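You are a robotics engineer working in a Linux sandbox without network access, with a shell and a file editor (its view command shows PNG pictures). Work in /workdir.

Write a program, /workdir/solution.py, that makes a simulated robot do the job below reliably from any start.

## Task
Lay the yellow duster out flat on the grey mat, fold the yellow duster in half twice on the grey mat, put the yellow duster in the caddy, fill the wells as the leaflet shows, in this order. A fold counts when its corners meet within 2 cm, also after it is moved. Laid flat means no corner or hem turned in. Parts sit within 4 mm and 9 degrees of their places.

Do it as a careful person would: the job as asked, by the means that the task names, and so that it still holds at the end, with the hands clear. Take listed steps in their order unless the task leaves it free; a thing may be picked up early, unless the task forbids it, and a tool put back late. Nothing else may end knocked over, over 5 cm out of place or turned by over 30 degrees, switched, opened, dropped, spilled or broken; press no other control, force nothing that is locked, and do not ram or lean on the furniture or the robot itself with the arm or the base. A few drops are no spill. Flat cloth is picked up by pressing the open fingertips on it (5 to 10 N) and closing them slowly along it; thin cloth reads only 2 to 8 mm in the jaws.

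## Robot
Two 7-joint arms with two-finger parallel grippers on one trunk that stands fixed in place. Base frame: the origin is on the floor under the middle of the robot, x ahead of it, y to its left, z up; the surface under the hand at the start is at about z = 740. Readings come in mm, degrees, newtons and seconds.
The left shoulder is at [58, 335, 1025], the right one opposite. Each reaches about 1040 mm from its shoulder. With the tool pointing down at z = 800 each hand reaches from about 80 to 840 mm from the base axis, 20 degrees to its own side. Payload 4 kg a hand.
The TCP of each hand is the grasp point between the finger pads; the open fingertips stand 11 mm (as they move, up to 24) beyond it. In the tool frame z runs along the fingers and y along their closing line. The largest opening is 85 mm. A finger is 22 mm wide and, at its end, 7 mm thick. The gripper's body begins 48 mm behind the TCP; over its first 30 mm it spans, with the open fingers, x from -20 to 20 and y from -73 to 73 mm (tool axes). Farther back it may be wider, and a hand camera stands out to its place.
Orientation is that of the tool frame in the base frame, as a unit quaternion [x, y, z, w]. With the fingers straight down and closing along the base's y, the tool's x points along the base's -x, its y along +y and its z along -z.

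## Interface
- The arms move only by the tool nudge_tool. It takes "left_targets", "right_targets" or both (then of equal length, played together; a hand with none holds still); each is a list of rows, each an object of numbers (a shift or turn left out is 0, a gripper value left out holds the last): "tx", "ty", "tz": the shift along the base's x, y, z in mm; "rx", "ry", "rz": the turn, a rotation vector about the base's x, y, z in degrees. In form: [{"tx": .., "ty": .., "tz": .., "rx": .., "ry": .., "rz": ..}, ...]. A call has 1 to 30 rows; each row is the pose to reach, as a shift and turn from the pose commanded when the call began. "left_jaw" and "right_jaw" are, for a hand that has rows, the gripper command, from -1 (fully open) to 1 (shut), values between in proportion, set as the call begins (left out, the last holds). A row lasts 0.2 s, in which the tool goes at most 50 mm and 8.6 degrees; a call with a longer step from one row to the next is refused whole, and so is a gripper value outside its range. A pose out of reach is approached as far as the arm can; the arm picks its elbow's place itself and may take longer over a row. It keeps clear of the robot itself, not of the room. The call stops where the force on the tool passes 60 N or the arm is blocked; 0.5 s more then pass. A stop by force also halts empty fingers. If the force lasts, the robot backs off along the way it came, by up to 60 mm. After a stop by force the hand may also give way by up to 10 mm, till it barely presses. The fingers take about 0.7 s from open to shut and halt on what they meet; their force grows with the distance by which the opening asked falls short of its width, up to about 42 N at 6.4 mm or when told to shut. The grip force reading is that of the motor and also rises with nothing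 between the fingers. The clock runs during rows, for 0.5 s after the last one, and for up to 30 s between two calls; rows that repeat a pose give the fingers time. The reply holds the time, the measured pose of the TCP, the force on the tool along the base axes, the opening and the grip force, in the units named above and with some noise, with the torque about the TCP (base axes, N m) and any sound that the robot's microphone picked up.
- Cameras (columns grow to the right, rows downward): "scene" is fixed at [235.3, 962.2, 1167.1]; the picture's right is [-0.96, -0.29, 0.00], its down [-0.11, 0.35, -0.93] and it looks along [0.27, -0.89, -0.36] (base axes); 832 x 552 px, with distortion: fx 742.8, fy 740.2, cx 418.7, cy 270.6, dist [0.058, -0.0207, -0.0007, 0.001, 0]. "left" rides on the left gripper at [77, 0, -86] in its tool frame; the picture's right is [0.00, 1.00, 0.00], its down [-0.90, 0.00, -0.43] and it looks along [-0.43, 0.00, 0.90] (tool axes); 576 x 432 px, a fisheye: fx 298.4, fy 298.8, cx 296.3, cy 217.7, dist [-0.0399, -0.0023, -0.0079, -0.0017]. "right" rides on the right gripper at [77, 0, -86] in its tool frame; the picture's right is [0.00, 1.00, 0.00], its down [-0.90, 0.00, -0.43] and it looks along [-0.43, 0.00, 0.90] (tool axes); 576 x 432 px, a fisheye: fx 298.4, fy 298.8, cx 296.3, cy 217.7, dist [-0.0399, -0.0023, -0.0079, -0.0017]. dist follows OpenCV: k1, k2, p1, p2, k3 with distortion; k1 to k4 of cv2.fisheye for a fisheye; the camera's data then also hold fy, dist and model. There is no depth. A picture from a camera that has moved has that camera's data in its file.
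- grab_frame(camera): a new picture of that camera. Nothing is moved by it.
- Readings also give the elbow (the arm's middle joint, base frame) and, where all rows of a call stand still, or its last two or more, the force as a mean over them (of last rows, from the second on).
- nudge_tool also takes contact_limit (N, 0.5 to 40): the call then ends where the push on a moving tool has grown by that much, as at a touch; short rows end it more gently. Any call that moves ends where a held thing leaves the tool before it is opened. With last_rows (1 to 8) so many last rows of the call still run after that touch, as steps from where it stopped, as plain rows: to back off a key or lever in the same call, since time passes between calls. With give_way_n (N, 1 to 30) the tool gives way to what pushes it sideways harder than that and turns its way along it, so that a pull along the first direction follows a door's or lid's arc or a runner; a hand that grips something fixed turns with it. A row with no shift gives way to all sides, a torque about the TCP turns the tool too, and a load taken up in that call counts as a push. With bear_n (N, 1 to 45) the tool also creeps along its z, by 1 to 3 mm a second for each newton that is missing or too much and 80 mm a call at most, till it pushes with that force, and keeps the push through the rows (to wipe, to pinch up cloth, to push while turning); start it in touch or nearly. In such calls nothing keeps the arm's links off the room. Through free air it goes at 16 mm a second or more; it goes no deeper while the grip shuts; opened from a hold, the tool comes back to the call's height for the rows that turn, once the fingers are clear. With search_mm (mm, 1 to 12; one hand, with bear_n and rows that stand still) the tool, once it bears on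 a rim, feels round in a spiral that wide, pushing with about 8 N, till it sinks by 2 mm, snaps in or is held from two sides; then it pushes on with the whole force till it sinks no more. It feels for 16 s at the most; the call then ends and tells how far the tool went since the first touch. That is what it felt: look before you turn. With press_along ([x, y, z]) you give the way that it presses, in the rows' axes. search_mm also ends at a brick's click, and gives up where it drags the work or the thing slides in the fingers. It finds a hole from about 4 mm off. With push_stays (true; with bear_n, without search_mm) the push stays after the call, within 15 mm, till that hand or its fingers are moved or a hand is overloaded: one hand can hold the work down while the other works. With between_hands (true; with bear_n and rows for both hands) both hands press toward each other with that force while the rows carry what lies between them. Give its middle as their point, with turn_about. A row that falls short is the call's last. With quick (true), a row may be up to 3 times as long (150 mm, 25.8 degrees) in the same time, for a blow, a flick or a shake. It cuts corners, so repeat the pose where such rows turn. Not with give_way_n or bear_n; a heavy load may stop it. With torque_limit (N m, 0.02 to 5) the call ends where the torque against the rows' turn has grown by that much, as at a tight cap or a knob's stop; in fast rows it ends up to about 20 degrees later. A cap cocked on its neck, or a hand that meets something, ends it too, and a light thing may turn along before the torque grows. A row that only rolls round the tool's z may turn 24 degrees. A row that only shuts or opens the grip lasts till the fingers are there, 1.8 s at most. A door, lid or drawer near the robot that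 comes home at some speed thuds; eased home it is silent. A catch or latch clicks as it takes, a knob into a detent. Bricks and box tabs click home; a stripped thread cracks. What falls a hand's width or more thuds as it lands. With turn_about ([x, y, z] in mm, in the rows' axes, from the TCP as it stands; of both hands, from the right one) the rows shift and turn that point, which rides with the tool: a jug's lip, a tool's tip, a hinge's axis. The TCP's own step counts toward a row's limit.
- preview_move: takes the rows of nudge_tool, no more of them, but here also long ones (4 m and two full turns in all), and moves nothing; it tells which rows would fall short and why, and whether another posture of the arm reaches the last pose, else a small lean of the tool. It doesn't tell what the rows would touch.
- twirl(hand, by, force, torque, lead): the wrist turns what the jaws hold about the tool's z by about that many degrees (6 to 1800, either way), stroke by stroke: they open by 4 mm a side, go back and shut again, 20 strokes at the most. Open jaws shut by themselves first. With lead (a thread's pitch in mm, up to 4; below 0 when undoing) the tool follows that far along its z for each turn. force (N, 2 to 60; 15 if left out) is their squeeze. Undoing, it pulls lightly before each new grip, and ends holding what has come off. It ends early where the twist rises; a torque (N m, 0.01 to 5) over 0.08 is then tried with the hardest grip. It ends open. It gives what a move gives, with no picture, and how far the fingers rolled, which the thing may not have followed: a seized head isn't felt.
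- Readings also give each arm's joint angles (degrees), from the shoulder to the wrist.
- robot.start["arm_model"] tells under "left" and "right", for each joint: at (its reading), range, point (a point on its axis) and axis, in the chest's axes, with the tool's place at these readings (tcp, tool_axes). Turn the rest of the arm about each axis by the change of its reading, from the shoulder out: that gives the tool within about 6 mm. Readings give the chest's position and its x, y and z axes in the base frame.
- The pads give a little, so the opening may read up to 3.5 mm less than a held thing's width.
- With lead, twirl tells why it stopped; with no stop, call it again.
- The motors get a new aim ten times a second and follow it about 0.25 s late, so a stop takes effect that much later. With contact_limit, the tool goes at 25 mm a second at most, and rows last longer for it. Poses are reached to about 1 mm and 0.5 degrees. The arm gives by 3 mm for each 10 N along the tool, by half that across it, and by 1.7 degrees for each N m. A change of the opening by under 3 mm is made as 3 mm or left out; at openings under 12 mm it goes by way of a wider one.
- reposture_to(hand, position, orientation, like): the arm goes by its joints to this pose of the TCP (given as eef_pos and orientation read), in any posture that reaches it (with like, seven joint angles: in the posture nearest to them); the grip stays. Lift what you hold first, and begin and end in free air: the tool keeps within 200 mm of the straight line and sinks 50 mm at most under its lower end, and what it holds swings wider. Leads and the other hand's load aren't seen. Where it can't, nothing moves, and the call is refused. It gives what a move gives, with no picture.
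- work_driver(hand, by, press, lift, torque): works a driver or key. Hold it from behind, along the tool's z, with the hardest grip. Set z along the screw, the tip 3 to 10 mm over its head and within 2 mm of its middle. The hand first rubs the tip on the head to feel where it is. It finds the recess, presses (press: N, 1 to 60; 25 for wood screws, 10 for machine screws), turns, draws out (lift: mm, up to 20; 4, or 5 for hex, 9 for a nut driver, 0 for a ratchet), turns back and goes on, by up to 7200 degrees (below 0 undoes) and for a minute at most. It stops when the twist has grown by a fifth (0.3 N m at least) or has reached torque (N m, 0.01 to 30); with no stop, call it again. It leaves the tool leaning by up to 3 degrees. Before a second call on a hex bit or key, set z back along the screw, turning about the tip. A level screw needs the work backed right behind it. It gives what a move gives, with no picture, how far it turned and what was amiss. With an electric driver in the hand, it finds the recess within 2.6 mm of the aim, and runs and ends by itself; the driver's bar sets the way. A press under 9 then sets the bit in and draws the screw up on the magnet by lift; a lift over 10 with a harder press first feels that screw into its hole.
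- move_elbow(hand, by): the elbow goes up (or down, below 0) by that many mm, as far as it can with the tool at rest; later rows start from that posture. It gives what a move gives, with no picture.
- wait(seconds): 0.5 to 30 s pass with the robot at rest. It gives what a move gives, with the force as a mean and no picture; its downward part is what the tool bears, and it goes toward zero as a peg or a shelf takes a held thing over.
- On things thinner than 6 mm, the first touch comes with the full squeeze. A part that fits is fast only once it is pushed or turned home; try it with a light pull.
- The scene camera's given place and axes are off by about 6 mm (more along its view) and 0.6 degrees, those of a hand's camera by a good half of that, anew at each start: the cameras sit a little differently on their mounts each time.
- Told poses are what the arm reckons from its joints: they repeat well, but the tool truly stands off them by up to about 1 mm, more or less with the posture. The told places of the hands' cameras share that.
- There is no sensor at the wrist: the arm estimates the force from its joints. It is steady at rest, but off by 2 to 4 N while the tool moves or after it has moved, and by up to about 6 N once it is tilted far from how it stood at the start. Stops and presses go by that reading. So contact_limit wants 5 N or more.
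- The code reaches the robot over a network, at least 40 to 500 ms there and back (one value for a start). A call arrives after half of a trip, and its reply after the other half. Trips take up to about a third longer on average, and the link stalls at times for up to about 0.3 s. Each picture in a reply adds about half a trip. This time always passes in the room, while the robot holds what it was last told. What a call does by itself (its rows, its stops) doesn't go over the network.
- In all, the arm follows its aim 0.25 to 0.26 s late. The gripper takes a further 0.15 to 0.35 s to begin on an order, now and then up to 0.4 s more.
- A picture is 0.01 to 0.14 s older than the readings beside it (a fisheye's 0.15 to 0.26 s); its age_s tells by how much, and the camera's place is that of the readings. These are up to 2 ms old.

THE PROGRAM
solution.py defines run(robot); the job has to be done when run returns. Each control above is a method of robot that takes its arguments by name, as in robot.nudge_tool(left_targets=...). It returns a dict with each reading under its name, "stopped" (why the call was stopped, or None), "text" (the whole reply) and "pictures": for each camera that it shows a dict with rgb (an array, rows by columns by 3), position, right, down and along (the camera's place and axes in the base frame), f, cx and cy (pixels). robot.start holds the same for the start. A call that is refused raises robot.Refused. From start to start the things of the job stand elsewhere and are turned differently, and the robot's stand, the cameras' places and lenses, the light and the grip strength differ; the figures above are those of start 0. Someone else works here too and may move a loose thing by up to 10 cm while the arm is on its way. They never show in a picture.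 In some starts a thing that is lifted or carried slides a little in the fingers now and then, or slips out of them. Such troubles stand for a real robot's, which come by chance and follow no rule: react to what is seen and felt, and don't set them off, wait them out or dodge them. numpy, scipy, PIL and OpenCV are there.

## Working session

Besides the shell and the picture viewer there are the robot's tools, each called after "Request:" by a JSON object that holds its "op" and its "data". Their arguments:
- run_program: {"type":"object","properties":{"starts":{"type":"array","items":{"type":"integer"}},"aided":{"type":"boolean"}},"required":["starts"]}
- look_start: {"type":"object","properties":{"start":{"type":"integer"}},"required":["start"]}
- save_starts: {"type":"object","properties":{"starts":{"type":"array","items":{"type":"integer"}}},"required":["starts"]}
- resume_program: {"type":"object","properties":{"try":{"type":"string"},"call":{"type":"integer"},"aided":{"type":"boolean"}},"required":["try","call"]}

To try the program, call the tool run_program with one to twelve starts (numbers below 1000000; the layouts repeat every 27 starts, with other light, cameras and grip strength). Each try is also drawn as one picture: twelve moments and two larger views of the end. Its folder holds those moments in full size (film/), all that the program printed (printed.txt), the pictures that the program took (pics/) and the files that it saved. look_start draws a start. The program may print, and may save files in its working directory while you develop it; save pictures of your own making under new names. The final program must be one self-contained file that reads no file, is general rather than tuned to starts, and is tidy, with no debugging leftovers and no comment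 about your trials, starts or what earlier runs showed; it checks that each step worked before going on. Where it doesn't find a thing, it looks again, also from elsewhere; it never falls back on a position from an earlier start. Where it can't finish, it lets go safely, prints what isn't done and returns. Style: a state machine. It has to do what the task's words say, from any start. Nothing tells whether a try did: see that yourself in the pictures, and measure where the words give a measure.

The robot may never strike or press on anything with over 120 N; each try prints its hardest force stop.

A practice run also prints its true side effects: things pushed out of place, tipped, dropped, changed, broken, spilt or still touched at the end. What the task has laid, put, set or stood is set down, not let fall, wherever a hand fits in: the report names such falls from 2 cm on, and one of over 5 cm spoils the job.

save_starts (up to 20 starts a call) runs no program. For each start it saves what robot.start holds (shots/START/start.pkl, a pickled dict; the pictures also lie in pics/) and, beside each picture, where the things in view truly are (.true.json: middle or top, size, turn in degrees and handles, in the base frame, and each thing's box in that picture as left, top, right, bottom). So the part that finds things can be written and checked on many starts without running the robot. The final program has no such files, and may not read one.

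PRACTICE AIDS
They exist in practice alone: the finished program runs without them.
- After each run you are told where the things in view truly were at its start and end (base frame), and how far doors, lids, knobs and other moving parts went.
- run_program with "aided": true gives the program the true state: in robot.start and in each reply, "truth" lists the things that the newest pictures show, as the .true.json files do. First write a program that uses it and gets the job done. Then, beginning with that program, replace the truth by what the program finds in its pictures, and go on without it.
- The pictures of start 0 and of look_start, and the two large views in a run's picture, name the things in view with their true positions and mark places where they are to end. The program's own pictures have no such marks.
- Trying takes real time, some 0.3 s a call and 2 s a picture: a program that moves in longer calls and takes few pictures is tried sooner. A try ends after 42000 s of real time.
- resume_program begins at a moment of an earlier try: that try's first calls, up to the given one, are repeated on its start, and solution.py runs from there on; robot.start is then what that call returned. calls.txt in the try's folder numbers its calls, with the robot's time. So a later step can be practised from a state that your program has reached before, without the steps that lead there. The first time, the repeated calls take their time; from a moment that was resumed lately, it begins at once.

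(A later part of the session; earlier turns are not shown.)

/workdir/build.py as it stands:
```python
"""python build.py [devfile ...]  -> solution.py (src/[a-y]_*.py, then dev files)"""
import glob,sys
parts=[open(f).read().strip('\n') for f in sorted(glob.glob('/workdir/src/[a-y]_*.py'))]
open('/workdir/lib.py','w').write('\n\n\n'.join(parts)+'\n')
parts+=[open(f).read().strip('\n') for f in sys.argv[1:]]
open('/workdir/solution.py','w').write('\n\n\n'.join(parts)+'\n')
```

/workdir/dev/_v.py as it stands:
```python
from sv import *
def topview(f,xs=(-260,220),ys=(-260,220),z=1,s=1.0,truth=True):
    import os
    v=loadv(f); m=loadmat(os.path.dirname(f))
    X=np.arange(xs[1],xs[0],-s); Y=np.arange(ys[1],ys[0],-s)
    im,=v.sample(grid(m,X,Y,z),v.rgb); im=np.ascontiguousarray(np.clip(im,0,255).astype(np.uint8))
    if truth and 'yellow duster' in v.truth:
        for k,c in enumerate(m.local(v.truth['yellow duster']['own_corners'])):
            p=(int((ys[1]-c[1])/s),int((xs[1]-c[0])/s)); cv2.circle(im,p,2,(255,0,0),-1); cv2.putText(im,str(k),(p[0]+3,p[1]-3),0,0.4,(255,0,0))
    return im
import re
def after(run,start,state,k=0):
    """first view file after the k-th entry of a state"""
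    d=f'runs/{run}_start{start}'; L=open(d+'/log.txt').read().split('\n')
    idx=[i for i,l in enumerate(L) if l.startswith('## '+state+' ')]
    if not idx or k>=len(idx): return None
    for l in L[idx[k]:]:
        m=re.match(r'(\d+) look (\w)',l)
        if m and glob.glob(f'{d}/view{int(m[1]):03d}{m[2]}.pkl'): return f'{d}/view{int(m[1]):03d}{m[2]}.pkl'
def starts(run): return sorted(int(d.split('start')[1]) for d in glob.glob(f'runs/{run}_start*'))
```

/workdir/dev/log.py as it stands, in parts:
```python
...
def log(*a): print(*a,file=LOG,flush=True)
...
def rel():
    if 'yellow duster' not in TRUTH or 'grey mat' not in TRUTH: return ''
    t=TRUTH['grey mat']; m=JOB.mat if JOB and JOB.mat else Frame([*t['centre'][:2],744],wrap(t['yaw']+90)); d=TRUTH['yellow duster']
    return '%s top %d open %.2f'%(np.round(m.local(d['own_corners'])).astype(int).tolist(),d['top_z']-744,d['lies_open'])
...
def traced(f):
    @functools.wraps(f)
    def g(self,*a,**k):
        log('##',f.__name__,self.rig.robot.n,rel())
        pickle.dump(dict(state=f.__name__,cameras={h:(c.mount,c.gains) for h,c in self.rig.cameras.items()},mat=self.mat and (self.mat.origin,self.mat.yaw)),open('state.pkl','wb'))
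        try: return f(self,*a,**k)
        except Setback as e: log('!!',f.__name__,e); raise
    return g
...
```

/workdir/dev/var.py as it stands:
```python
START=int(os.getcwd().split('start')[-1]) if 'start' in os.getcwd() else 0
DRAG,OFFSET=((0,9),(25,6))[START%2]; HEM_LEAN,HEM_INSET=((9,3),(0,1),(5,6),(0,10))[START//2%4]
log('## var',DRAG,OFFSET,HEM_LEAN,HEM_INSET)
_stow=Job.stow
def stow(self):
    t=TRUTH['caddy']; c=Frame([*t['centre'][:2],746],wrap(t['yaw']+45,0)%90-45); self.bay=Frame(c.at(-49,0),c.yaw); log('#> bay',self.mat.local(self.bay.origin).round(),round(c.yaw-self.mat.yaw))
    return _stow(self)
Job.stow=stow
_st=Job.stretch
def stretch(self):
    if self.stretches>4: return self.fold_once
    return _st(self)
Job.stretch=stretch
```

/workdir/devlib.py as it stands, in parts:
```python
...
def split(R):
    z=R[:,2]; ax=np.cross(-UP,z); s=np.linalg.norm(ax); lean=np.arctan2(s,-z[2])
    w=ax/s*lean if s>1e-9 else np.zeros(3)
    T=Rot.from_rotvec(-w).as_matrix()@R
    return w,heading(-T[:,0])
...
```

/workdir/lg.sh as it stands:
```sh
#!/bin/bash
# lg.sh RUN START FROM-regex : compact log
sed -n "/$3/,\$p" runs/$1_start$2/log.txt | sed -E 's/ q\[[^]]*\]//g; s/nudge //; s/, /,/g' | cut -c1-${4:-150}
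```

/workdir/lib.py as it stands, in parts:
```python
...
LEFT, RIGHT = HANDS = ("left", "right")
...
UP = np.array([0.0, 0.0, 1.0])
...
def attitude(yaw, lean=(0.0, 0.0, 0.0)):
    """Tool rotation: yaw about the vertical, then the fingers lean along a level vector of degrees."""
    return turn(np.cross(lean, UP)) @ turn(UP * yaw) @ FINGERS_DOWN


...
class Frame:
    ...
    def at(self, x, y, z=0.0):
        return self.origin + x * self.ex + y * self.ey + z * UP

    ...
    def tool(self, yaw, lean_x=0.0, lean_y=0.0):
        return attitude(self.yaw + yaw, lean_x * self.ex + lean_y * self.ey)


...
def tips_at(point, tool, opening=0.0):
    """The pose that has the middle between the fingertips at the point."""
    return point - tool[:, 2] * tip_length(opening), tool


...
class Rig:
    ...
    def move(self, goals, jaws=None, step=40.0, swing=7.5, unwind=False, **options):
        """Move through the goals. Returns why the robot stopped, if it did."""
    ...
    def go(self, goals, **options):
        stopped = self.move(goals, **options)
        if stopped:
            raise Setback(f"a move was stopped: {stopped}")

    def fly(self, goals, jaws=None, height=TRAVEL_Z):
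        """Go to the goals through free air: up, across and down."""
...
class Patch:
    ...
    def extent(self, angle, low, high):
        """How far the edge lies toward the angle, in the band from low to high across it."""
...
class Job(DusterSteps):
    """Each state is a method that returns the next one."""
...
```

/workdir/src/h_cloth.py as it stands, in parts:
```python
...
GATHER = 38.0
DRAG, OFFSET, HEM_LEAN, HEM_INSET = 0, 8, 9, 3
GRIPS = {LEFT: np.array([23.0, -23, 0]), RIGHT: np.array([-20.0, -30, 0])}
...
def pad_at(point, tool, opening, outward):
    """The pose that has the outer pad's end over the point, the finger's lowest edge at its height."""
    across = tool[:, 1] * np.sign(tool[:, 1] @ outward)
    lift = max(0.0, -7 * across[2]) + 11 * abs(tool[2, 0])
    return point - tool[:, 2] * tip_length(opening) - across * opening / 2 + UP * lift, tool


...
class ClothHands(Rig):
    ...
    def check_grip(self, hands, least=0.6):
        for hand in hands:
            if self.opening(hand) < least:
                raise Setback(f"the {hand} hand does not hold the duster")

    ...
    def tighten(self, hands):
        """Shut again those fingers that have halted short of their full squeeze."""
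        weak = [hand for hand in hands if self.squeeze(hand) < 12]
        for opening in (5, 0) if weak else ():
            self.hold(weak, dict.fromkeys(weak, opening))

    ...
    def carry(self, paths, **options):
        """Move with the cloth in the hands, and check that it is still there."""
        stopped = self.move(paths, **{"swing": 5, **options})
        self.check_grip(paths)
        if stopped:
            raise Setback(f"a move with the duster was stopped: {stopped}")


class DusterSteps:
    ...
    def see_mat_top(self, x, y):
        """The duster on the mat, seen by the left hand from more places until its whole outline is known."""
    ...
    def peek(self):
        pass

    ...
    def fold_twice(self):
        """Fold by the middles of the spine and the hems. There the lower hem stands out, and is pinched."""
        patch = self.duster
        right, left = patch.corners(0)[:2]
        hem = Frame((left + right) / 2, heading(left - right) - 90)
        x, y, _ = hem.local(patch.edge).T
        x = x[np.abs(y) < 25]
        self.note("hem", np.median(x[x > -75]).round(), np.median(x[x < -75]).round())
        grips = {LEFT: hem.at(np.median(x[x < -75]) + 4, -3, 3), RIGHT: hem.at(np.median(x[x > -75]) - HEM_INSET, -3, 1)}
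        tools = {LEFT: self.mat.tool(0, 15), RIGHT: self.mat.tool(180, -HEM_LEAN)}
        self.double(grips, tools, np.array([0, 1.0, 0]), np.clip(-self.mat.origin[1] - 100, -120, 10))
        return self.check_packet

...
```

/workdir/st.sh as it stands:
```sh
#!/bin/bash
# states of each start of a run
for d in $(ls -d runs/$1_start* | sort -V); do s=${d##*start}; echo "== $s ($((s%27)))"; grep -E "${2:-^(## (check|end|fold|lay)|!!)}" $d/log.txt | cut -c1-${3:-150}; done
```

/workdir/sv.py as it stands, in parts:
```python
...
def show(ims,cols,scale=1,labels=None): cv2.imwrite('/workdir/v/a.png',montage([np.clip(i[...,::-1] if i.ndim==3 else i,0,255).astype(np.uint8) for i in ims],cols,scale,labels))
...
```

```bash
cd /workdir; bash st.sh 080 '^(## (var|check_[sp]|end|fold_once)|!!|#> (pull|hem))' 130
```

```text
== 208 (19)
## var 0 9 9 3
## fold_once 70 [[163, -149, 1], [151, 150, 3], [-150, 147, 4], [-139, -154, 1]] top 4 open 1.00
#> pulls [1.4 3.2]
## check_strip 94 [[-12, -159, 1], [1, 140, 4], [-2, 163, 1], [15, -138, 1]] top 15 open 0.56
#> hem 10.0 -149.0
#> pulls [1.9 2.9 4.9]
## check_packet 128 [[-41, -100, 2], [-39, -68, 1], [-5, -102, 6], [7, -78, 2]] top 35 open 0.30
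## check_stowed 146 [[-31, 251, 5], [-35, 268, 2], [-26, 225, 6], [1, 269, 6]] top 39 open 0.29
## end 148 [[-31, 251, 5], [-35, 268, 2], [-26, 225, 6], [1, 269, 6]] top 39 open 0.29
== 209 (20)
## var 25 6 9 3
## fold_once 67 [[157, -149, 1], [152, 149, 3], [-150, 146, 3], [-142, -154, 1]] top 5 open 1.00
#> pulls [2.3 3.1 5.3]
## check_strip 92 [[-9, -172, 1], [3, 127, 3], [3, 155, 1], [13, -134, 17]] top 18 open 0.56
#> hem 24.0 -135.0
#> pulls [2.9 4.6]
## check_packet 124 [[-28, -111, 14], [-51, -99, 1], [-18, -109, 5], [20, -84, 17]] top 40 open 0.28
## check_stowed 142 [[-44, 246, 26], [-28, 238, 5], [-154, 165, 7], [-128, 142, 22]] top 54 open 0.28
## end 144 [[-44, 246, 26], [-28, 238, 5], [-154, 165, 7], [-128, 142, 22]] top 54 open 0.28
== 210 (21)
## var 0 9 0 1
## fold_once 67 [[159, -154, 1], [154, 146, 1], [-146, 148, 3], [-140, -151, 1]] top 4 open 1.00
#> pulls [2.2 4.9]
## check_strip 90 [[-8, -164, 1], [0, 135, 3], [-4, 157, 1], [15, -137, 6]] top 14 open 0.55
#> hem 23.0 -133.0
#> pulls [1.3 0.9 2.  2.7 2.9]
## check_packet 124 [[-31, 16, 10], [-44, 53, 1], [8, 16, 7], [12, 20, 9]] top 28 open 0.27
## check_stowed 148 [[-25, 271, 13], [-54, 262, 4], [-8, 255, 4], [1, 287, 7]] top 33 open 0.24
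## end 150 [[-25, 271, 13], [-54, 262, 4], [-8, 255, 4], [1, 287, 7]] top 33 open 0.24
== 211 (22)
## var 25 6 0 1
## fold_once 70 [[161, -151, 1], [152, 148, 2], [-147, 148, 4], [-139, -150, 1]] top 4 open 1.00
#> pulls [1.6 3.9]
## check_strip 95 [[-9, -167, 1], [3, 132, 4], [3, 153, 2], [9, -144, 4]] top 14 open 0.56
#> hem 18.0 -136.0
#> pulls [0.4 1.  0.8 0.6 0.3 1.4]
## check_packet 127 [[4, 39, 3], [-67, 48, 1], [-4, -11, 5], [26, 25, 6]] top 30 open 0.31
## check_stowed 145 [[12, 315, 36], [-47, 285, 3], [12, 269, 17], [10, 299, 3]] top 50 open 0.25
## end 147 [[12, 315, 36], [-47, 285, 3], [12, 269, 17], [10, 299, 3]] top 50 open 0.25
== 212 (23)
## var 0 9 5 6
## fold_once 72 [[164, -146, 1], [149, 154, 2], [-150, 147, 4], [-137, -153, 1]] top 4 open 1.00
#> pulls [1.2 3.1]
## check_strip 96 [[-9, -157, 2], [-12, 143, 13], [12, 149, 1], [13, -142, 3]] top 16 open 0.53
#> hem -4.0 -152.0
#> pulls [1.6 2.1 3.8]
## check_packet 130 [[-50, -114, 1], [-24, -64, 1], [19, -90, 4], [-6, -101, 2]] top 27 open 0.28
## check_stowed 150 [[-30, 252, 21], [-39, 278, 2], [-6, 276, 3], [-3, 257, 6]] top 38 open 0.23
## end 152 [[-30, 252, 21], [-39, 278, 2], [-6, 276, 3], [-3, 257, 6]] top 38 open 0.23
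== 213 (24)
## var 25 6 5 6
## fold_once 75 [[165, -148, 1], [150, 151, 2], [-150, 146, 4], [-138, -155, 1]] top 4 open 1.00
#> pulls [0.6 2.5]
## check_strip 99 [[-8, -161, 1], [3, 136, 2], [2, 156, 1], [17, -137, 1]] top 15 open 0.55
#> hem 6.0 -148.0
#> pulls [-0.3 -0.2  0.5  0.9  0.7  2. ]
## check_packet 135 [[-53, -105, 1], [-37, -88, 1], [12, -102, 4], [-3, -103, 1]] top 30 open 0.29
## check_stowed 155 [[-9, 257, 14], [-6, 252, 3], [28, 245, 3], [19, 254, 6]] top 39 open 0.27
## end 157 [[-9, 257, 14], [-6, 252, 3], [28, 245, 3], [19, 254, 6]] top 39 open 0.27
== 214 (25)
## var 0 9 0 10
## fold_once 71 [[164, -151, 1], [153, 148, 3], [-147, 147, 4], [-138, -153, 1]] top 5 open 1.00
#> pulls [-0.9  1.7]
## check_strip 95 [[-8, -164, 1], [0, 134, 4], [-3, 155, 1], [17, -136, 1]] top 15 open 0.55
#> hem 15.0 -135.0
#> pulls [1.1 0.2 1.5 2.3 2.7]
## check_packet 126 [[1, -72, 4], [-36, -82, 1], [12, -103, 1], [21, -67, 1]] top 45 open 0.27
## check_stowed 144 [[-19, 299, 3], [-78, 232, 5], [-161, 137, 1], [-125, 168, 4]] top 47 open 0.32
## end 146 [[-19, 299, 3], [-78, 232, 5], [-161, 137, 1], [-125, 168, 4]] top 47 open 0.32
== 215 (26)
## var 25 6 0 10
## fold_once 74 [[166, -146, 1], [151, 152, 1], [-146, 149, 5], [-136, -149, 1]] top 8 open 1.00
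#> pulls [0.3 1.7 3.4]
## check_strip 101 [[6, -156, 1], [-1, 142, 2], [0, 151, 1], [4, -142, 1]] top 14 open 0.52
#> hem 2.0 -146.0
!! fold_twice the left hand does not hold the duster
## end 122 [[33, -121, 1], [9, 104, 1], [-18, 148, 2], [1, -145, 1]] top 69 open 0.47
```

```bash
cd /workdir && python - <<E
exec(open('dev/_v.py').read())
ims=[];lab=[]
for st,xs,ys in (('check_strip',(-190,50),(-180,180)),('check_packet',(-190,50),(-180,180))):
    for s in range(208,216):
        f=after('080',s,st)
        ims.append(topview(f,xs=xs,ys=ys,s=0.9) if f else np.zeros((267,400,3),np.uint8)); lab.append(f'{s} {st}')
show(ims,4,1,lab)
E
```

```text
(no output)
```

View /workdir/v/a.png

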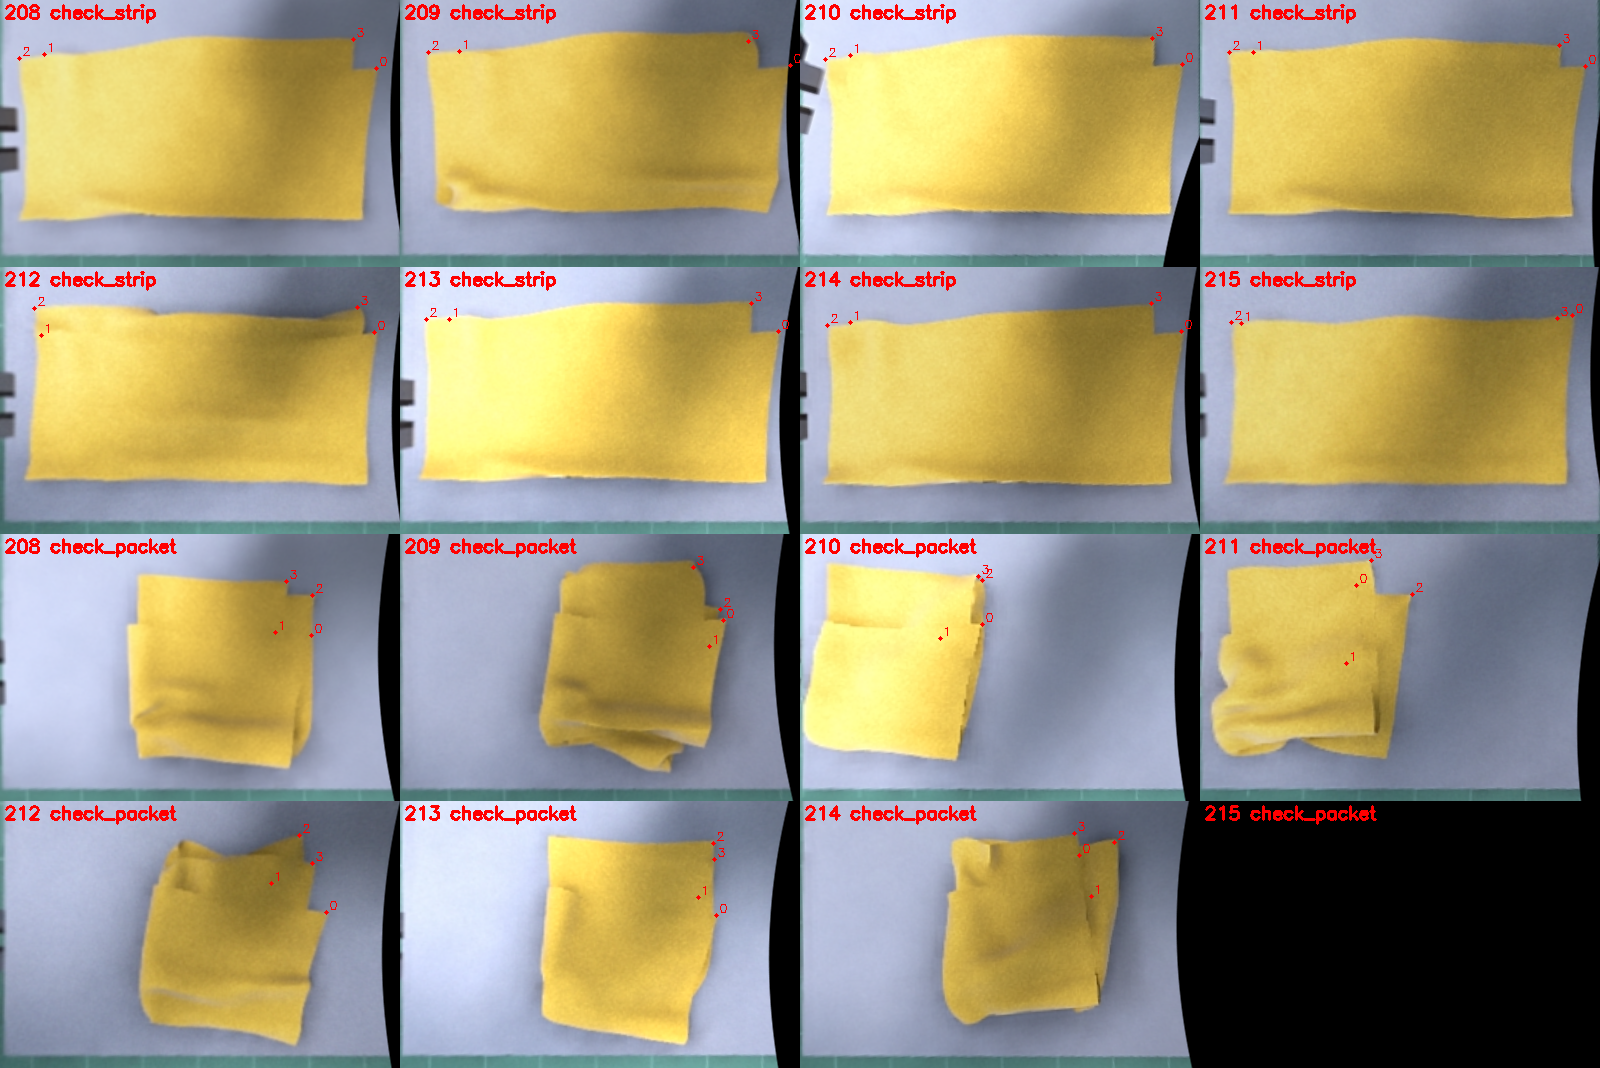

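```bash
cd /workdir && for s in 208 210 212 213 215; do echo == $s; bash lg.sh 080 $s "## fold_once" 170 | grep -E "look left|## |#> pul" | grep -v "## check" | sed -E 's/look left//; s/ open.*//' | uniq -f1 | head -9; done; bash lg.sh 080 208 "## fold_once" 170 | sed -n 2,20p
```

```text
== 208
## fold_once 70 [[163,-149,1],[151,150,3],[-150,147,4],[-139,-154,1]] top 4
86  [[142,-156,1],[141,145,4],[-129,151,4],[-125,-151,1]] top 18
#> pulls [1.4 3.2]
90  [[28,-164,32],[23,133,16],[14,157,14],[4,-138,1]] top 163
92  [[-7,-163,1],[4,136,5],[2,159,1],[21,-139,1]] top 24
97  [[-12,-159,1],[1,140,4],[-2,163,1],[15,-138,1]] top 15
## fold_twice 101 [[-12,-159,1],[1,140,4],[-2,163,1],[15,-138,1]] top 15
118  [[-20,-132,1],[-10,126,4],[0,148,1],[11,-110,1]] top 41
#> pulls [1.9 2.9 4.9]
== 210
## fold_once 67 [[159,-154,1],[154,146,1],[-146,148,3],[-140,-151,1]] top 4
82  [[137,-161,1],[145,140,1],[-124,152,2],[-126,-149,1]] top 19
#> pulls [2.2 4.9]
86  [[14,-160,32],[17,134,23],[15,154,14],[18,-137,3]] top 163
88  [[-7,-162,1],[0,136,3],[-4,157,1],[15,-136,6]] top 23
93  [[-8,-164,1],[0,135,3],[-4,157,1],[15,-137,6]] top 14
## fold_twice 97 [[-8,-164,1],[0,135,3],[-4,157,1],[15,-137,6]] top 14
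113  [[-17,-137,1],[-2,124,2],[1,145,1],[17,-124,3]] top 44
#> pulls [1.3 0.9 2.  2.7 2.9]
== 212
## fold_once 72 [[164,-146,1],[149,154,2],[-150,147,4],[-137,-153,1]] top 4
88  [[142,-148,1],[125,151,1],[-138,148,4],[-123,-152,1]] top 18
#> pulls [1.2 3.1]
92  [[29,-153,29],[31,145,35],[8,153,2],[15,-142,1]] top 164
94  [[-8,-154,5],[-12,145,16],[12,150,1],[11,-142,7]] top 23
99  [[-9,-157,2],[-12,143,13],[12,149,1],[13,-142,3]] top 16
## fold_twice 103 [[-9,-157,2],[-12,143,13],[12,149,1],[13,-142,3]] top 16
119  [[-23,-134,1],[-9,121,4],[21,127,1],[5,-127,2]] top 30
#> pulls [1.6 2.1 3.8]
== 213
## fold_once 75 [[165,-148,1],[150,151,2],[-150,146,4],[-138,-155,1]] top 4
91  [[142,-154,1],[135,146,3],[-131,151,5],[-124,-152,1]] top 18
#> pulls [0.6 2.5]
95  [[58,-162,32],[53,135,21],[35,158,16],[29,-129,2]] top 163
97  [[-6,-162,1],[3,135,3],[4,157,1],[19,-137,1]] top 22
102  [[-8,-161,1],[3,136,2],[2,156,1],[17,-137,1]] top 15
## fold_twice 106 [[-8,-161,1],[3,136,2],[2,156,1],[17,-137,1]] top 15
123  [[-21,-131,1],[5,119,3],[8,141,1],[16,-125,1]] top 43
#> pulls [-0.3 -0.2  0.5  0.9  0.7  2. ]
== 215
## fold_once 74 [[166,-146,1],[151,152,1],[-146,149,5],[-136,-149,1]] top 8
92  [[157,-146,1],[136,151,1],[-129,146,4],[-110,-154,1]] top 18
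#> pulls [0.3 1.7 3.4]
97  [[37,-148,15],[44,145,23],[39,149,16],[39,-140,15]] top 163
99  [[9,-152,1],[3,146,2],[4,152,1],[7,-141,1]] top 22
104  [[6,-156,1],[-1,142,2],[0,151,1],[4,-142,1]] top 14
## fold_twice 104 [[6,-156,1],[-1,142,2],[0,151,1],[4,-142,1]] top 14
121  [[19,-134,1],[-5,123,1],[-17,149,2],[0,-145,1]] top 29
## end 122 [[33,-121,1],[9,104,1],[-18,148,2],[1,-145,1]] top 69
71 t157 l p[557,125,817] F[1,-2,1] w45.9 g0 r p[561,-144,817] F[0,-1,3] w45.6 g0  
72 t158 l p[556,126,769] F[0,-2,0] w45.9 g0 r p[562,-145,768] F[0,0,1] w45.6 g0  
73 t159 l p[557,126,767] F[0,0,8] w46.4 g2 r p[562,-145,767] F[-1,-1,8] w45.9 g1  
74 t161 l p[556,126,768] F[1,-2,7] w39.7 g3 r p[563,-145,768] F[0,0,7] w39.7 g0  
75 t162 l p[556,126,768] F[0,0,7] w35.6 g4 r p[562,-145,768] F[-2,-1,8] w35.6 g3  
76 t163 l p[556,125,769] F[1,-2,7] w30.8 g3 r p[562,-144,769] F[-1,-1,8] w30.8 g3  
77 t165 l p[556,125,769] F[0,-2,7] w25.7 g3 r p[562,-145,769] F[-1,0,8] w25.7 g2  
78 t166 l p[556,125,769] F[1,-2,7] w21.6 g3 r p[563,-144,769] F[0,0,7] w21.6 g3  
79 t167 l p[556,125,770] F[0,-2,7] w15.9 g2 r p[563,-144,770] F[1,0,7] w15.9 g2  
80 t169 l p[558,125,769] F[3,-2,6] w12.4 g0 r p[564,-145,769] F[-1,0,7] w12.4 g0  
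81 t175 l p[556,125,769] F[0,-2,7] w2.4 g5 r p[563,-144,769] F[-1,-1,7] w1.9 g10  
82 t176 l p[556,126,769] F[2,-3,3] w2.4 g5 r p[563,-145,769] F[0,0,4] w1.9 g11  
83 t177 l p[556,126,771] F[1,-2,-2] w2.4 g4 r p[562,-145,771] F[0,0,0] w1.9 g11  
84 t178 l p[556,126,771] F[1,-2,-2] w4.9 g0 r p[562,-145,771] F[0,0,0] w4.3 g0  
85 t179 l p[556,126,771] F[1,-2,-2] w1.9 g31 r p[562,-145,771] F[0,0,0] w1.9 g31  
86 look left [[142,-156,1],[141,145,4],[-129,151,4],[-125,-151,1]] top 18 open 0.92
87 t183 l p[563,126,917] F[0,-3,-1] w1.9 g30 r p[557,-144,918] F[-1,-2,0] w1.9 g30  
88 t184 l p[563,127,918] F[0,-4,2] w1.9 g30 r p[556,-146,918] F[-1,-1,1] w1.9 g31  
89 t185 l p[562,128,916] F[1,-5,1] w1.9 g31 r p[556,-147,917] F[-1,1,1] w1.9 g31  
```

```bash
cd /workdir && for s in 208 210 212 213; do echo == $s; bash lg.sh 080 $s "## fold_twice" 170 | grep -E "look left|## stow|w[0-9]\.[0-9] g[0-9]+ +$" | awk '/look/{if(p)print p; p=""; print; next} /##/{print; p=""; next} {p=$0}' | sed -E 's/look left//; s/ open.*//; s/F\[[^]]*\]//g' | uniq -f1 ; done; sed -n '/def fold_twice/,$p' dev/h_cloth_scoop.py.txt
```

```text
== 208
117 t233 l p[411,-8,773]  w1.9 g31  
118  [[-20,-132,1],[-10,126,4],[0,148,1],[11,-110,1]] top 41
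122 t240 l p[403,-111,920]  w1.9 g31 r p[550,-115,919]  w1.6 g32  
123  [[-46,-125,13],[-37,-99,14],[-6,-93,2],[3,-114,28]] top 165
124 t246 l p[406,33,782]  w2.4 g31 r p[555,33,779]  w1.6 g30  
125  [[-45,-106,2],[-39,-68,1],[-5,-102,5],[7,-81,3]] top 35
130 t258 l p[471,24,1026]  w4.3 g0  
131  [[-41,-100,2],[-39,-68,1],[-5,-102,6],[7,-78,2]] top 35
## stow 131 [[-41,-100,2],[-39,-68,1],[-5,-102,6],[7,-78,2]] top 35
138 t276 l p[473,28,779]  w2.4 g31  
139  [[-30,-85,3],[-39,-68,1],[-5,-102,5],[9,-66,2]] top 38
141 t286 l p[477,229,920]  w2.4 g31  
142  [[-34,223,28],[-34,253,28],[-25,221,3],[-3,224,38]] top 174
143 t292 l p[479,368,783]  w2.4 g31  
144  [[-32,251,5],[-35,267,2],[-27,224,7],[0,266,6]] top 37
148  [[-31,251,5],[-35,268,2],[-26,225,6],[1,269,6]] top 39
== 210
112 t226 l p[458,-132,776]  w2.0 g27 r p[604,-132,773]  w1.6 g27  
113  [[-17,-137,1],[-2,124,2],[1,145,1],[17,-124,3]] top 44
119 t233 l p[450,-131,919]  w2.0 g27 r p[612,-129,917]  w1.6 g27  
120  [[-32,-51,32],[-35,34,16],[5,8,1],[9,-27,34]] top 169
121 t238 l p[449,14,782]  w2.0 g26 r p[610,17,778]  w1.6 g27  
122  [[-23,9,9],[-44,52,1],[8,19,1],[17,19,5]] top 32
126 t250 l p[513,-93,1025]  w3.6 g0  
127  [[-31,16,10],[-44,53,1],[8,16,7],[12,20,9]] top 28
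128 t252 l p[496,-134,1025]  w3.6 g0  
129  [[-31,16,10],[-44,53,1],[8,16,7],[12,20,9]] top 28
130 t254 l p[512,-32,1025]  w3.6 g0  
131  [[-31,16,10],[-44,53,1],[8,16,7],[12,20,9]] top 28
## stow 131 [[-31,16,10],[-44,53,1],[8,16,7],[12,20,9]] top 28
140 t276 l p[522,13,779]  w2.3 g26  
141  [[-26,15,11],[-44,53,1],[7,15,7],[12,19,10]] top 30
143 t284 l p[521,130,920]  w2.3 g27  
144  [[-38,244,22],[-55,258,5],[-11,255,3],[-4,257,16]] top 169
145 t289 l p[516,269,783]  w2.3 g27  
146  [[-23,270,14],[-53,261,5],[-11,250,3],[1,285,5]] top 32
150  [[-25,271,13],[-54,262,4],[-8,255,4],[1,287,7]] top 33
== 212
118 t242 l p[314,-4,775]  w2.8 g23  
119  [[-23,-134,1],[-9,121,4],[21,127,1],[5,-127,2]] top 30
123 t248 l p[311,-116,920]  w2.3 g24 r p[446,-115,918]  w1.6 g24  
124  [[-49,-132,13],[-20,-104,26],[21,-108,16],[-3,-135,17]] top 170
126 t254 l p[308,28,782]  w2.8 g24 r p[445,31,777]  w1.6 g24  
127  [[-47,-117,1],[-24,-63,1],[21,-89,1],[-1,-102,2]] top 32
132 t266 l p[369,33,1025]  w3.2 g0  
133  [[-50,-114,1],[-24,-64,1],[19,-90,4],[-6,-101,2]] top 27
## stow 133 [[-50,-114,1],[-24,-64,1],[19,-90,4],[-6,-101,2]] top 27
142 t287 l p[378,22,780]  w2.3 g24  
143  [[-25,-99,2],[-23,-64,1],[19,-90,5],[-5,-100,3]] top 32
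145 t296 l p[362,241,920]  w2.3 g24  
146  [[-30,220,30],[-28,241,33],[2,245,16],[-1,216,35]] top 172
147 t301 l p[371,379,783]  w2.3 g23  
148  [[-31,255,23],[-39,278,3],[-7,275,3],[-3,257,7]] top 42
152  [[-30,252,21],[-39,278,2],[-6,276,3],[-3,257,6]] top 38
== 213
122 t272 l p[375,-2,773]  w1.6 g36 r p[507,7,772]  w2.0 g36  
123  [[-21,-131,1],[5,119,3],[8,141,1],[16,-125,1]] top 43
130 t283 l p[368,-143,920]  w1.6 g36 r p[519,-139,918]  w2.0 g35  
131  [[-50,-186,26],[-34,-125,13],[22,-135,15],[0,-164,18]] top 170
132 t290 l p[364,27,780]  w1.6 g36 r p[516,32,777]  w2.0 g36  
133  [[-44,-111,1],[-37,-89,1],[14,-105,3],[4,-108,2]] top 34
137 t302 l p[427,33,1025]  w3.6 g0  
138  [[-53,-105,1],[-37,-88,1],[12,-102,4],[-3,-103,1]] top 30
## stow 138 [[-53,-105,1],[-37,-88,1],[12,-102,4],[-3,-103,1]] top 30
147 t325 l p[428,24,779]  w2.4 g36  
148  [[-33,-84,4],[-37,-88,1],[12,-101,4],[-1,-90,4]] top 40
150 t334 l p[444,234,919]  w2.4 g36  
151  [[-23,222,38],[-5,243,21],[27,227,9],[10,226,28]] top 182
152 t340 l p[449,374,783]  w2.4 g36  
153  [[-9,258,14],[-6,252,3],[27,245,3],[19,254,6]] top 44
157  [[-9,257,14],[-6,252,3],[28,245,3],[19,254,6]] top 39
    def fold_twice(self):
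        """Scoop up the strip's right end and turn it over onto the left end."""
        rig, mat = self.rig, self.mat
        end = self.duster.extent(90, -170, -60)
        xs, yaws, openings = {LEFT: -168, RIGHT: -57}, {LEFT: 0, RIGHT: 180}, {LEFT: 56, RIGHT: 44}
        edges = {hand: mat.at(xs[hand], -MAT_HALF, -4) for hand in HANDS}
        out = {RIGHT: 0, LEFT: rig.roomy(LEFT, range(0, 36, 3), lambda lean: [
            pad_at(edges[LEFT] - mat.ey * 14 + UP * 30, mat.tool(0, lean, 8), 56, -mat.ey)], 0)}

        def tool(hand, lean):
            return mat.tool(yaws[hand], out[hand], lean)

        def leaning_in(hand, share):
            return tool(hand, share * (8 if hand == LEFT else 10))

        hover = {hand: pad_at(edges[hand] - mat.ey * 14 + UP * 30, leaning_in(hand, 1), openings[hand], -mat.ey) for hand in HANDS}
        rig.fly({LEFT: hover[LEFT]}, {LEFT: openings[LEFT]})
        rig.fly({RIGHT: (hover[RIGHT][0] + mat.at(70, -70) - mat.origin, hover[RIGHT][1])}, {RIGHT: openings[RIGHT]})
        rig.go({RIGHT: hover[RIGHT]}, step=20)
        rig.scoop(edges, mat.ey, leaning_in, openings)

        back = {hand: rig.roomy(hand, (20, 15, 10, 5, 0), lambda lean: [tips_at(mat.at(xs[hand], end + 12, 22), tool(hand, -lean))])
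                for hand in HANDS}

        def path(*steps):
            return {hand: [tips_at(mat.at(xs[hand], y, z), tool(hand, -share * back[hand])) for y, z, share in steps] for hand in HANDS}

        rig.carry(path((-140, 55, 0), (-90, 90, 0.25), (-30, 100, 0.5), (20, 80, 0.5), (end - 65, 40, 0.75), (end - 48, 14, 1)), step=12)
        strip, bands = self.duster, {LEFT: (-176, -160), RIGHT: (-64, -48)}
        ys = dict.fromkeys(HANDS, end - 48)
        for round_ in range(3):
            seen = {hand: Patch([rig.look(hand)], mat, (-260, 40), (-130, 200), 5) for hand in HANDS}
            short = {hand: 2 * (seen[hand].span(90, *bands[hand]) + FOLD_LOSS) - strip.span(90, *bands[hand]) for hand in HANDS}
            if round_ == 0:
                aside = (seen[RIGHT].extent(0, end - 22, end - 12) - strip.extent(0, -170, -160)
                         - seen[LEFT].extent(180, end - 22, end - 12) + strip.extent(180, -170, -160)) / 2
                xs = {hand: xs[hand] + aside for hand in HANDS}
            print("short", {hand: round(short[hand], 1) for hand in HANDS}, round(aside, 1))
            if max(short.values()) < 3:
                break
            ys = {hand: ys[hand] + 0.85 * max(short[hand], 0) for hand in HANDS}
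            for z in (20, 11):
                rig.carry({hand: path((ys[hand] - (z - 11) / 2, z, 1))[hand] for hand in HANDS}, step=6)
        self.peek()
        rig.move({hand: path((ys[hand] + 10, 12, 1))[hand] for hand in HANDS}, dict.fromkeys(HANDS, 24), step=4)
        rig.go({hand: path((ys[hand] + 30, 20, 1), (ys[hand] + 38, 100, 0.5))[hand] for hand in HANDS}, step=12, swing=5)
        return self.check_packet

    def check_packet(self):
        self.duster = self.see_mat_top(-90, 50)
        return self.stow

    def stow(self):
        """Scoop up the packet at its four corners and draw it down into the caddy's bay."""
        rig, mat, bay = self.rig, self.mat, self.bay
        y = self.duster.extent(90, -172, -150) - 26
        edges = {LEFT: mat.at(-MAT_HALF, y, -4)}

        def leaning_in(_, share):
            return mat.tool(90, 10 * share, -2)

        rig.fly({LEFT: pad_at(edges[LEFT] - mat.ex * 14 + UP * 40, leaning_in(LEFT, 1), 44, -mat.ex)}, {LEFT: 44})
        rig.scoop(edges, mat.ex, leaning_in, {LEFT: 44}, 22)
        self.peek()
        rig.carry({LEFT: [tips_at(mat.at(x, y, z), mat.tool(90)) for x, z in ((-145, 60), (-100, 130), (-90, 190))]}, step=12)

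        def path(*steps):
            return {LEFT: [tips_at(bay.at(x, 32, z), bay.tool(90, lean)) for x, z, lean in steps]}

        rig.carry(path((75, 190, 0), (75, 130, 0)), step=20)
        rig.carry(path((50, 105, 0), (0, 65, 5), (-45, 25, 8), (-55, 12, 8)), step=12)
        self.peek()
        rig.move(path((-63, 12, 8)), {LEFT: 18}, step=4)
        rig.go(path((-74, 20, 5), (-74, 120, 5)), step=12)
        return self.check_stowed

    def check_stowed(self):
        self.rig.look_at(LEFT, self.bay.origin, 90, 300)
        return None
```

```bash
cd /workdir && python - <<'E'
s=open('src/h_cloth.py').read()
s=s.replace("hem.at(np.median(x[x < -75]) + 4, -3, 3)","hem.at(np.median(x[x < -75]) + SPINE_INSET, SHIFT, 3)").replace("HEM_INSET, -3, 1)","HEM_INSET, SHIFT, 1)")
s=s.replace("tools = {LEFT: self.mat.tool(0, 15), RIGHT","tools = {LEFT: self.mat.tool(0), RIGHT")
s=s.replace('DRAG, OFFSET, HEM_LEAN, HEM_INSET = 0, 8, 9, 3','DRAG, OFFSET, HEM_LEAN, HEM_INSET, SPINE_INSET, SHIFT = 25, 0, 9, 3, 0, 0')
open('src/h_cloth.py','w').write(s)
open('dev/var.py','w').write('''START=int(os.getcwd().split('start')[-1]) if 'start' in os.getcwd() else 0
K={s:k for k,s in enumerate(STARTS)}.get(START,0)
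SPINE_INSET=(-3,3)[K%2]; HEM_LEAN,HEM_INSET=((9,3),(5,5))[K//2%2]
log('## var',SPINE_INSET,HEM_LEAN,HEM_INSET)
def grip(rig,kind,edge,inward,yaw):
    hand=LEFT
    if kind==0:
        def path(*steps): return {hand: [pad_at(edge + inward * way + UP * z, attitude(yaw, inward * lean), opening, -inward) for way, z, lean, opening in steps]}
        rig.fly({hand: path((-12, 40, 30, 48))[hand][0]}, {hand: 48})
        rig.go(path((-14, 1, 30, 48)), step=8)
        rig.go(path((2, 1, 30, 48), (8, 5, 30, 48), (20, 14, 30, 48), (28, 14, 30, 48)), step=2)
        for step in ((30, 12, 30, 34), (32, 10, 30, 22), (33, 9, 30, 14), (34, 9, 30, 0)):
            rig.move(path(step), {hand: step[3]}, step=3, swing=3)
    else:
        pin=edge+inward*34+UP*5
        def pose(lean,opening): return {hand: pad_at(pin, attitude(yaw, inward*lean), opening, inward)}
        p=pose(5,44)[hand]
        rig.fly({hand:(p[0]+UP*45,p[1])},{hand:44}); rig.go(pose(5,44),step=8)
        for opening,lean in (((37,5),(30,5),(23,5),(16,5),(12,5),(0,5)) if kind==1 else ((36,4),(30,-5),(24,-15),(18,-20),(12,-12),(0,0))):
            rig.move(pose(lean,opening),{hand:opening},step=2,swing=3)
    rig.tighten([hand]); rig.check_grip([hand],1.0)
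def stow(self):
    rig,mat=self.rig,self.mat
    for n in range(3):
        kind=(K+n)%3; patch=self.duster; x=patch.centre[0]; y=patch.extent(90,x-15,x+15)
        log('#> kind',kind,rel())
        grip(rig,kind,mat.at(x,y),-mat.ey,mat.yaw+180); log('#> w',rig.opening(LEFT)); self.peek()
        def path(*steps): return {LEFT:[tips_at(mat.at(x,y0+a,z),mat.tool(180,0,-lean)) for a,z,lean in steps]}
        y0=y-150
        rig.carry(path((100,50,10),(60,115,0),(40,170,0)),step=12); y0=-70
        rig.carry(path((-45,150,0)),step=12); self.peek()
        rig.carry(path((-25,132,5),(-5,114,10),(35,76,12),(80,28,12),(96,12,10),(118,11,10)),step=10); self.peek()
        rig.move(path((128,13,6)),{LEFT:22},step=4); rig.go(path((160,20,4),(165,120,0)),step=12)
        self.duster=self.see_mat_top(-75,10)
Job.stow=traced(stow)
''')
open('dev/starts.py','w').write('STARTS=[231,217,239,223,219,228,233,240]\n')
E
python build.py dev/log.py dev/starts.py dev/var.py && python -c "exec(open('dev/_smoke.py').read())" | grep '!'; python -c "print([s%27 for s in [231,217,239,223,219,228,233,240]])"
```

```text
[15, 1, 23, 7, 3, 12, 17, 24]
```

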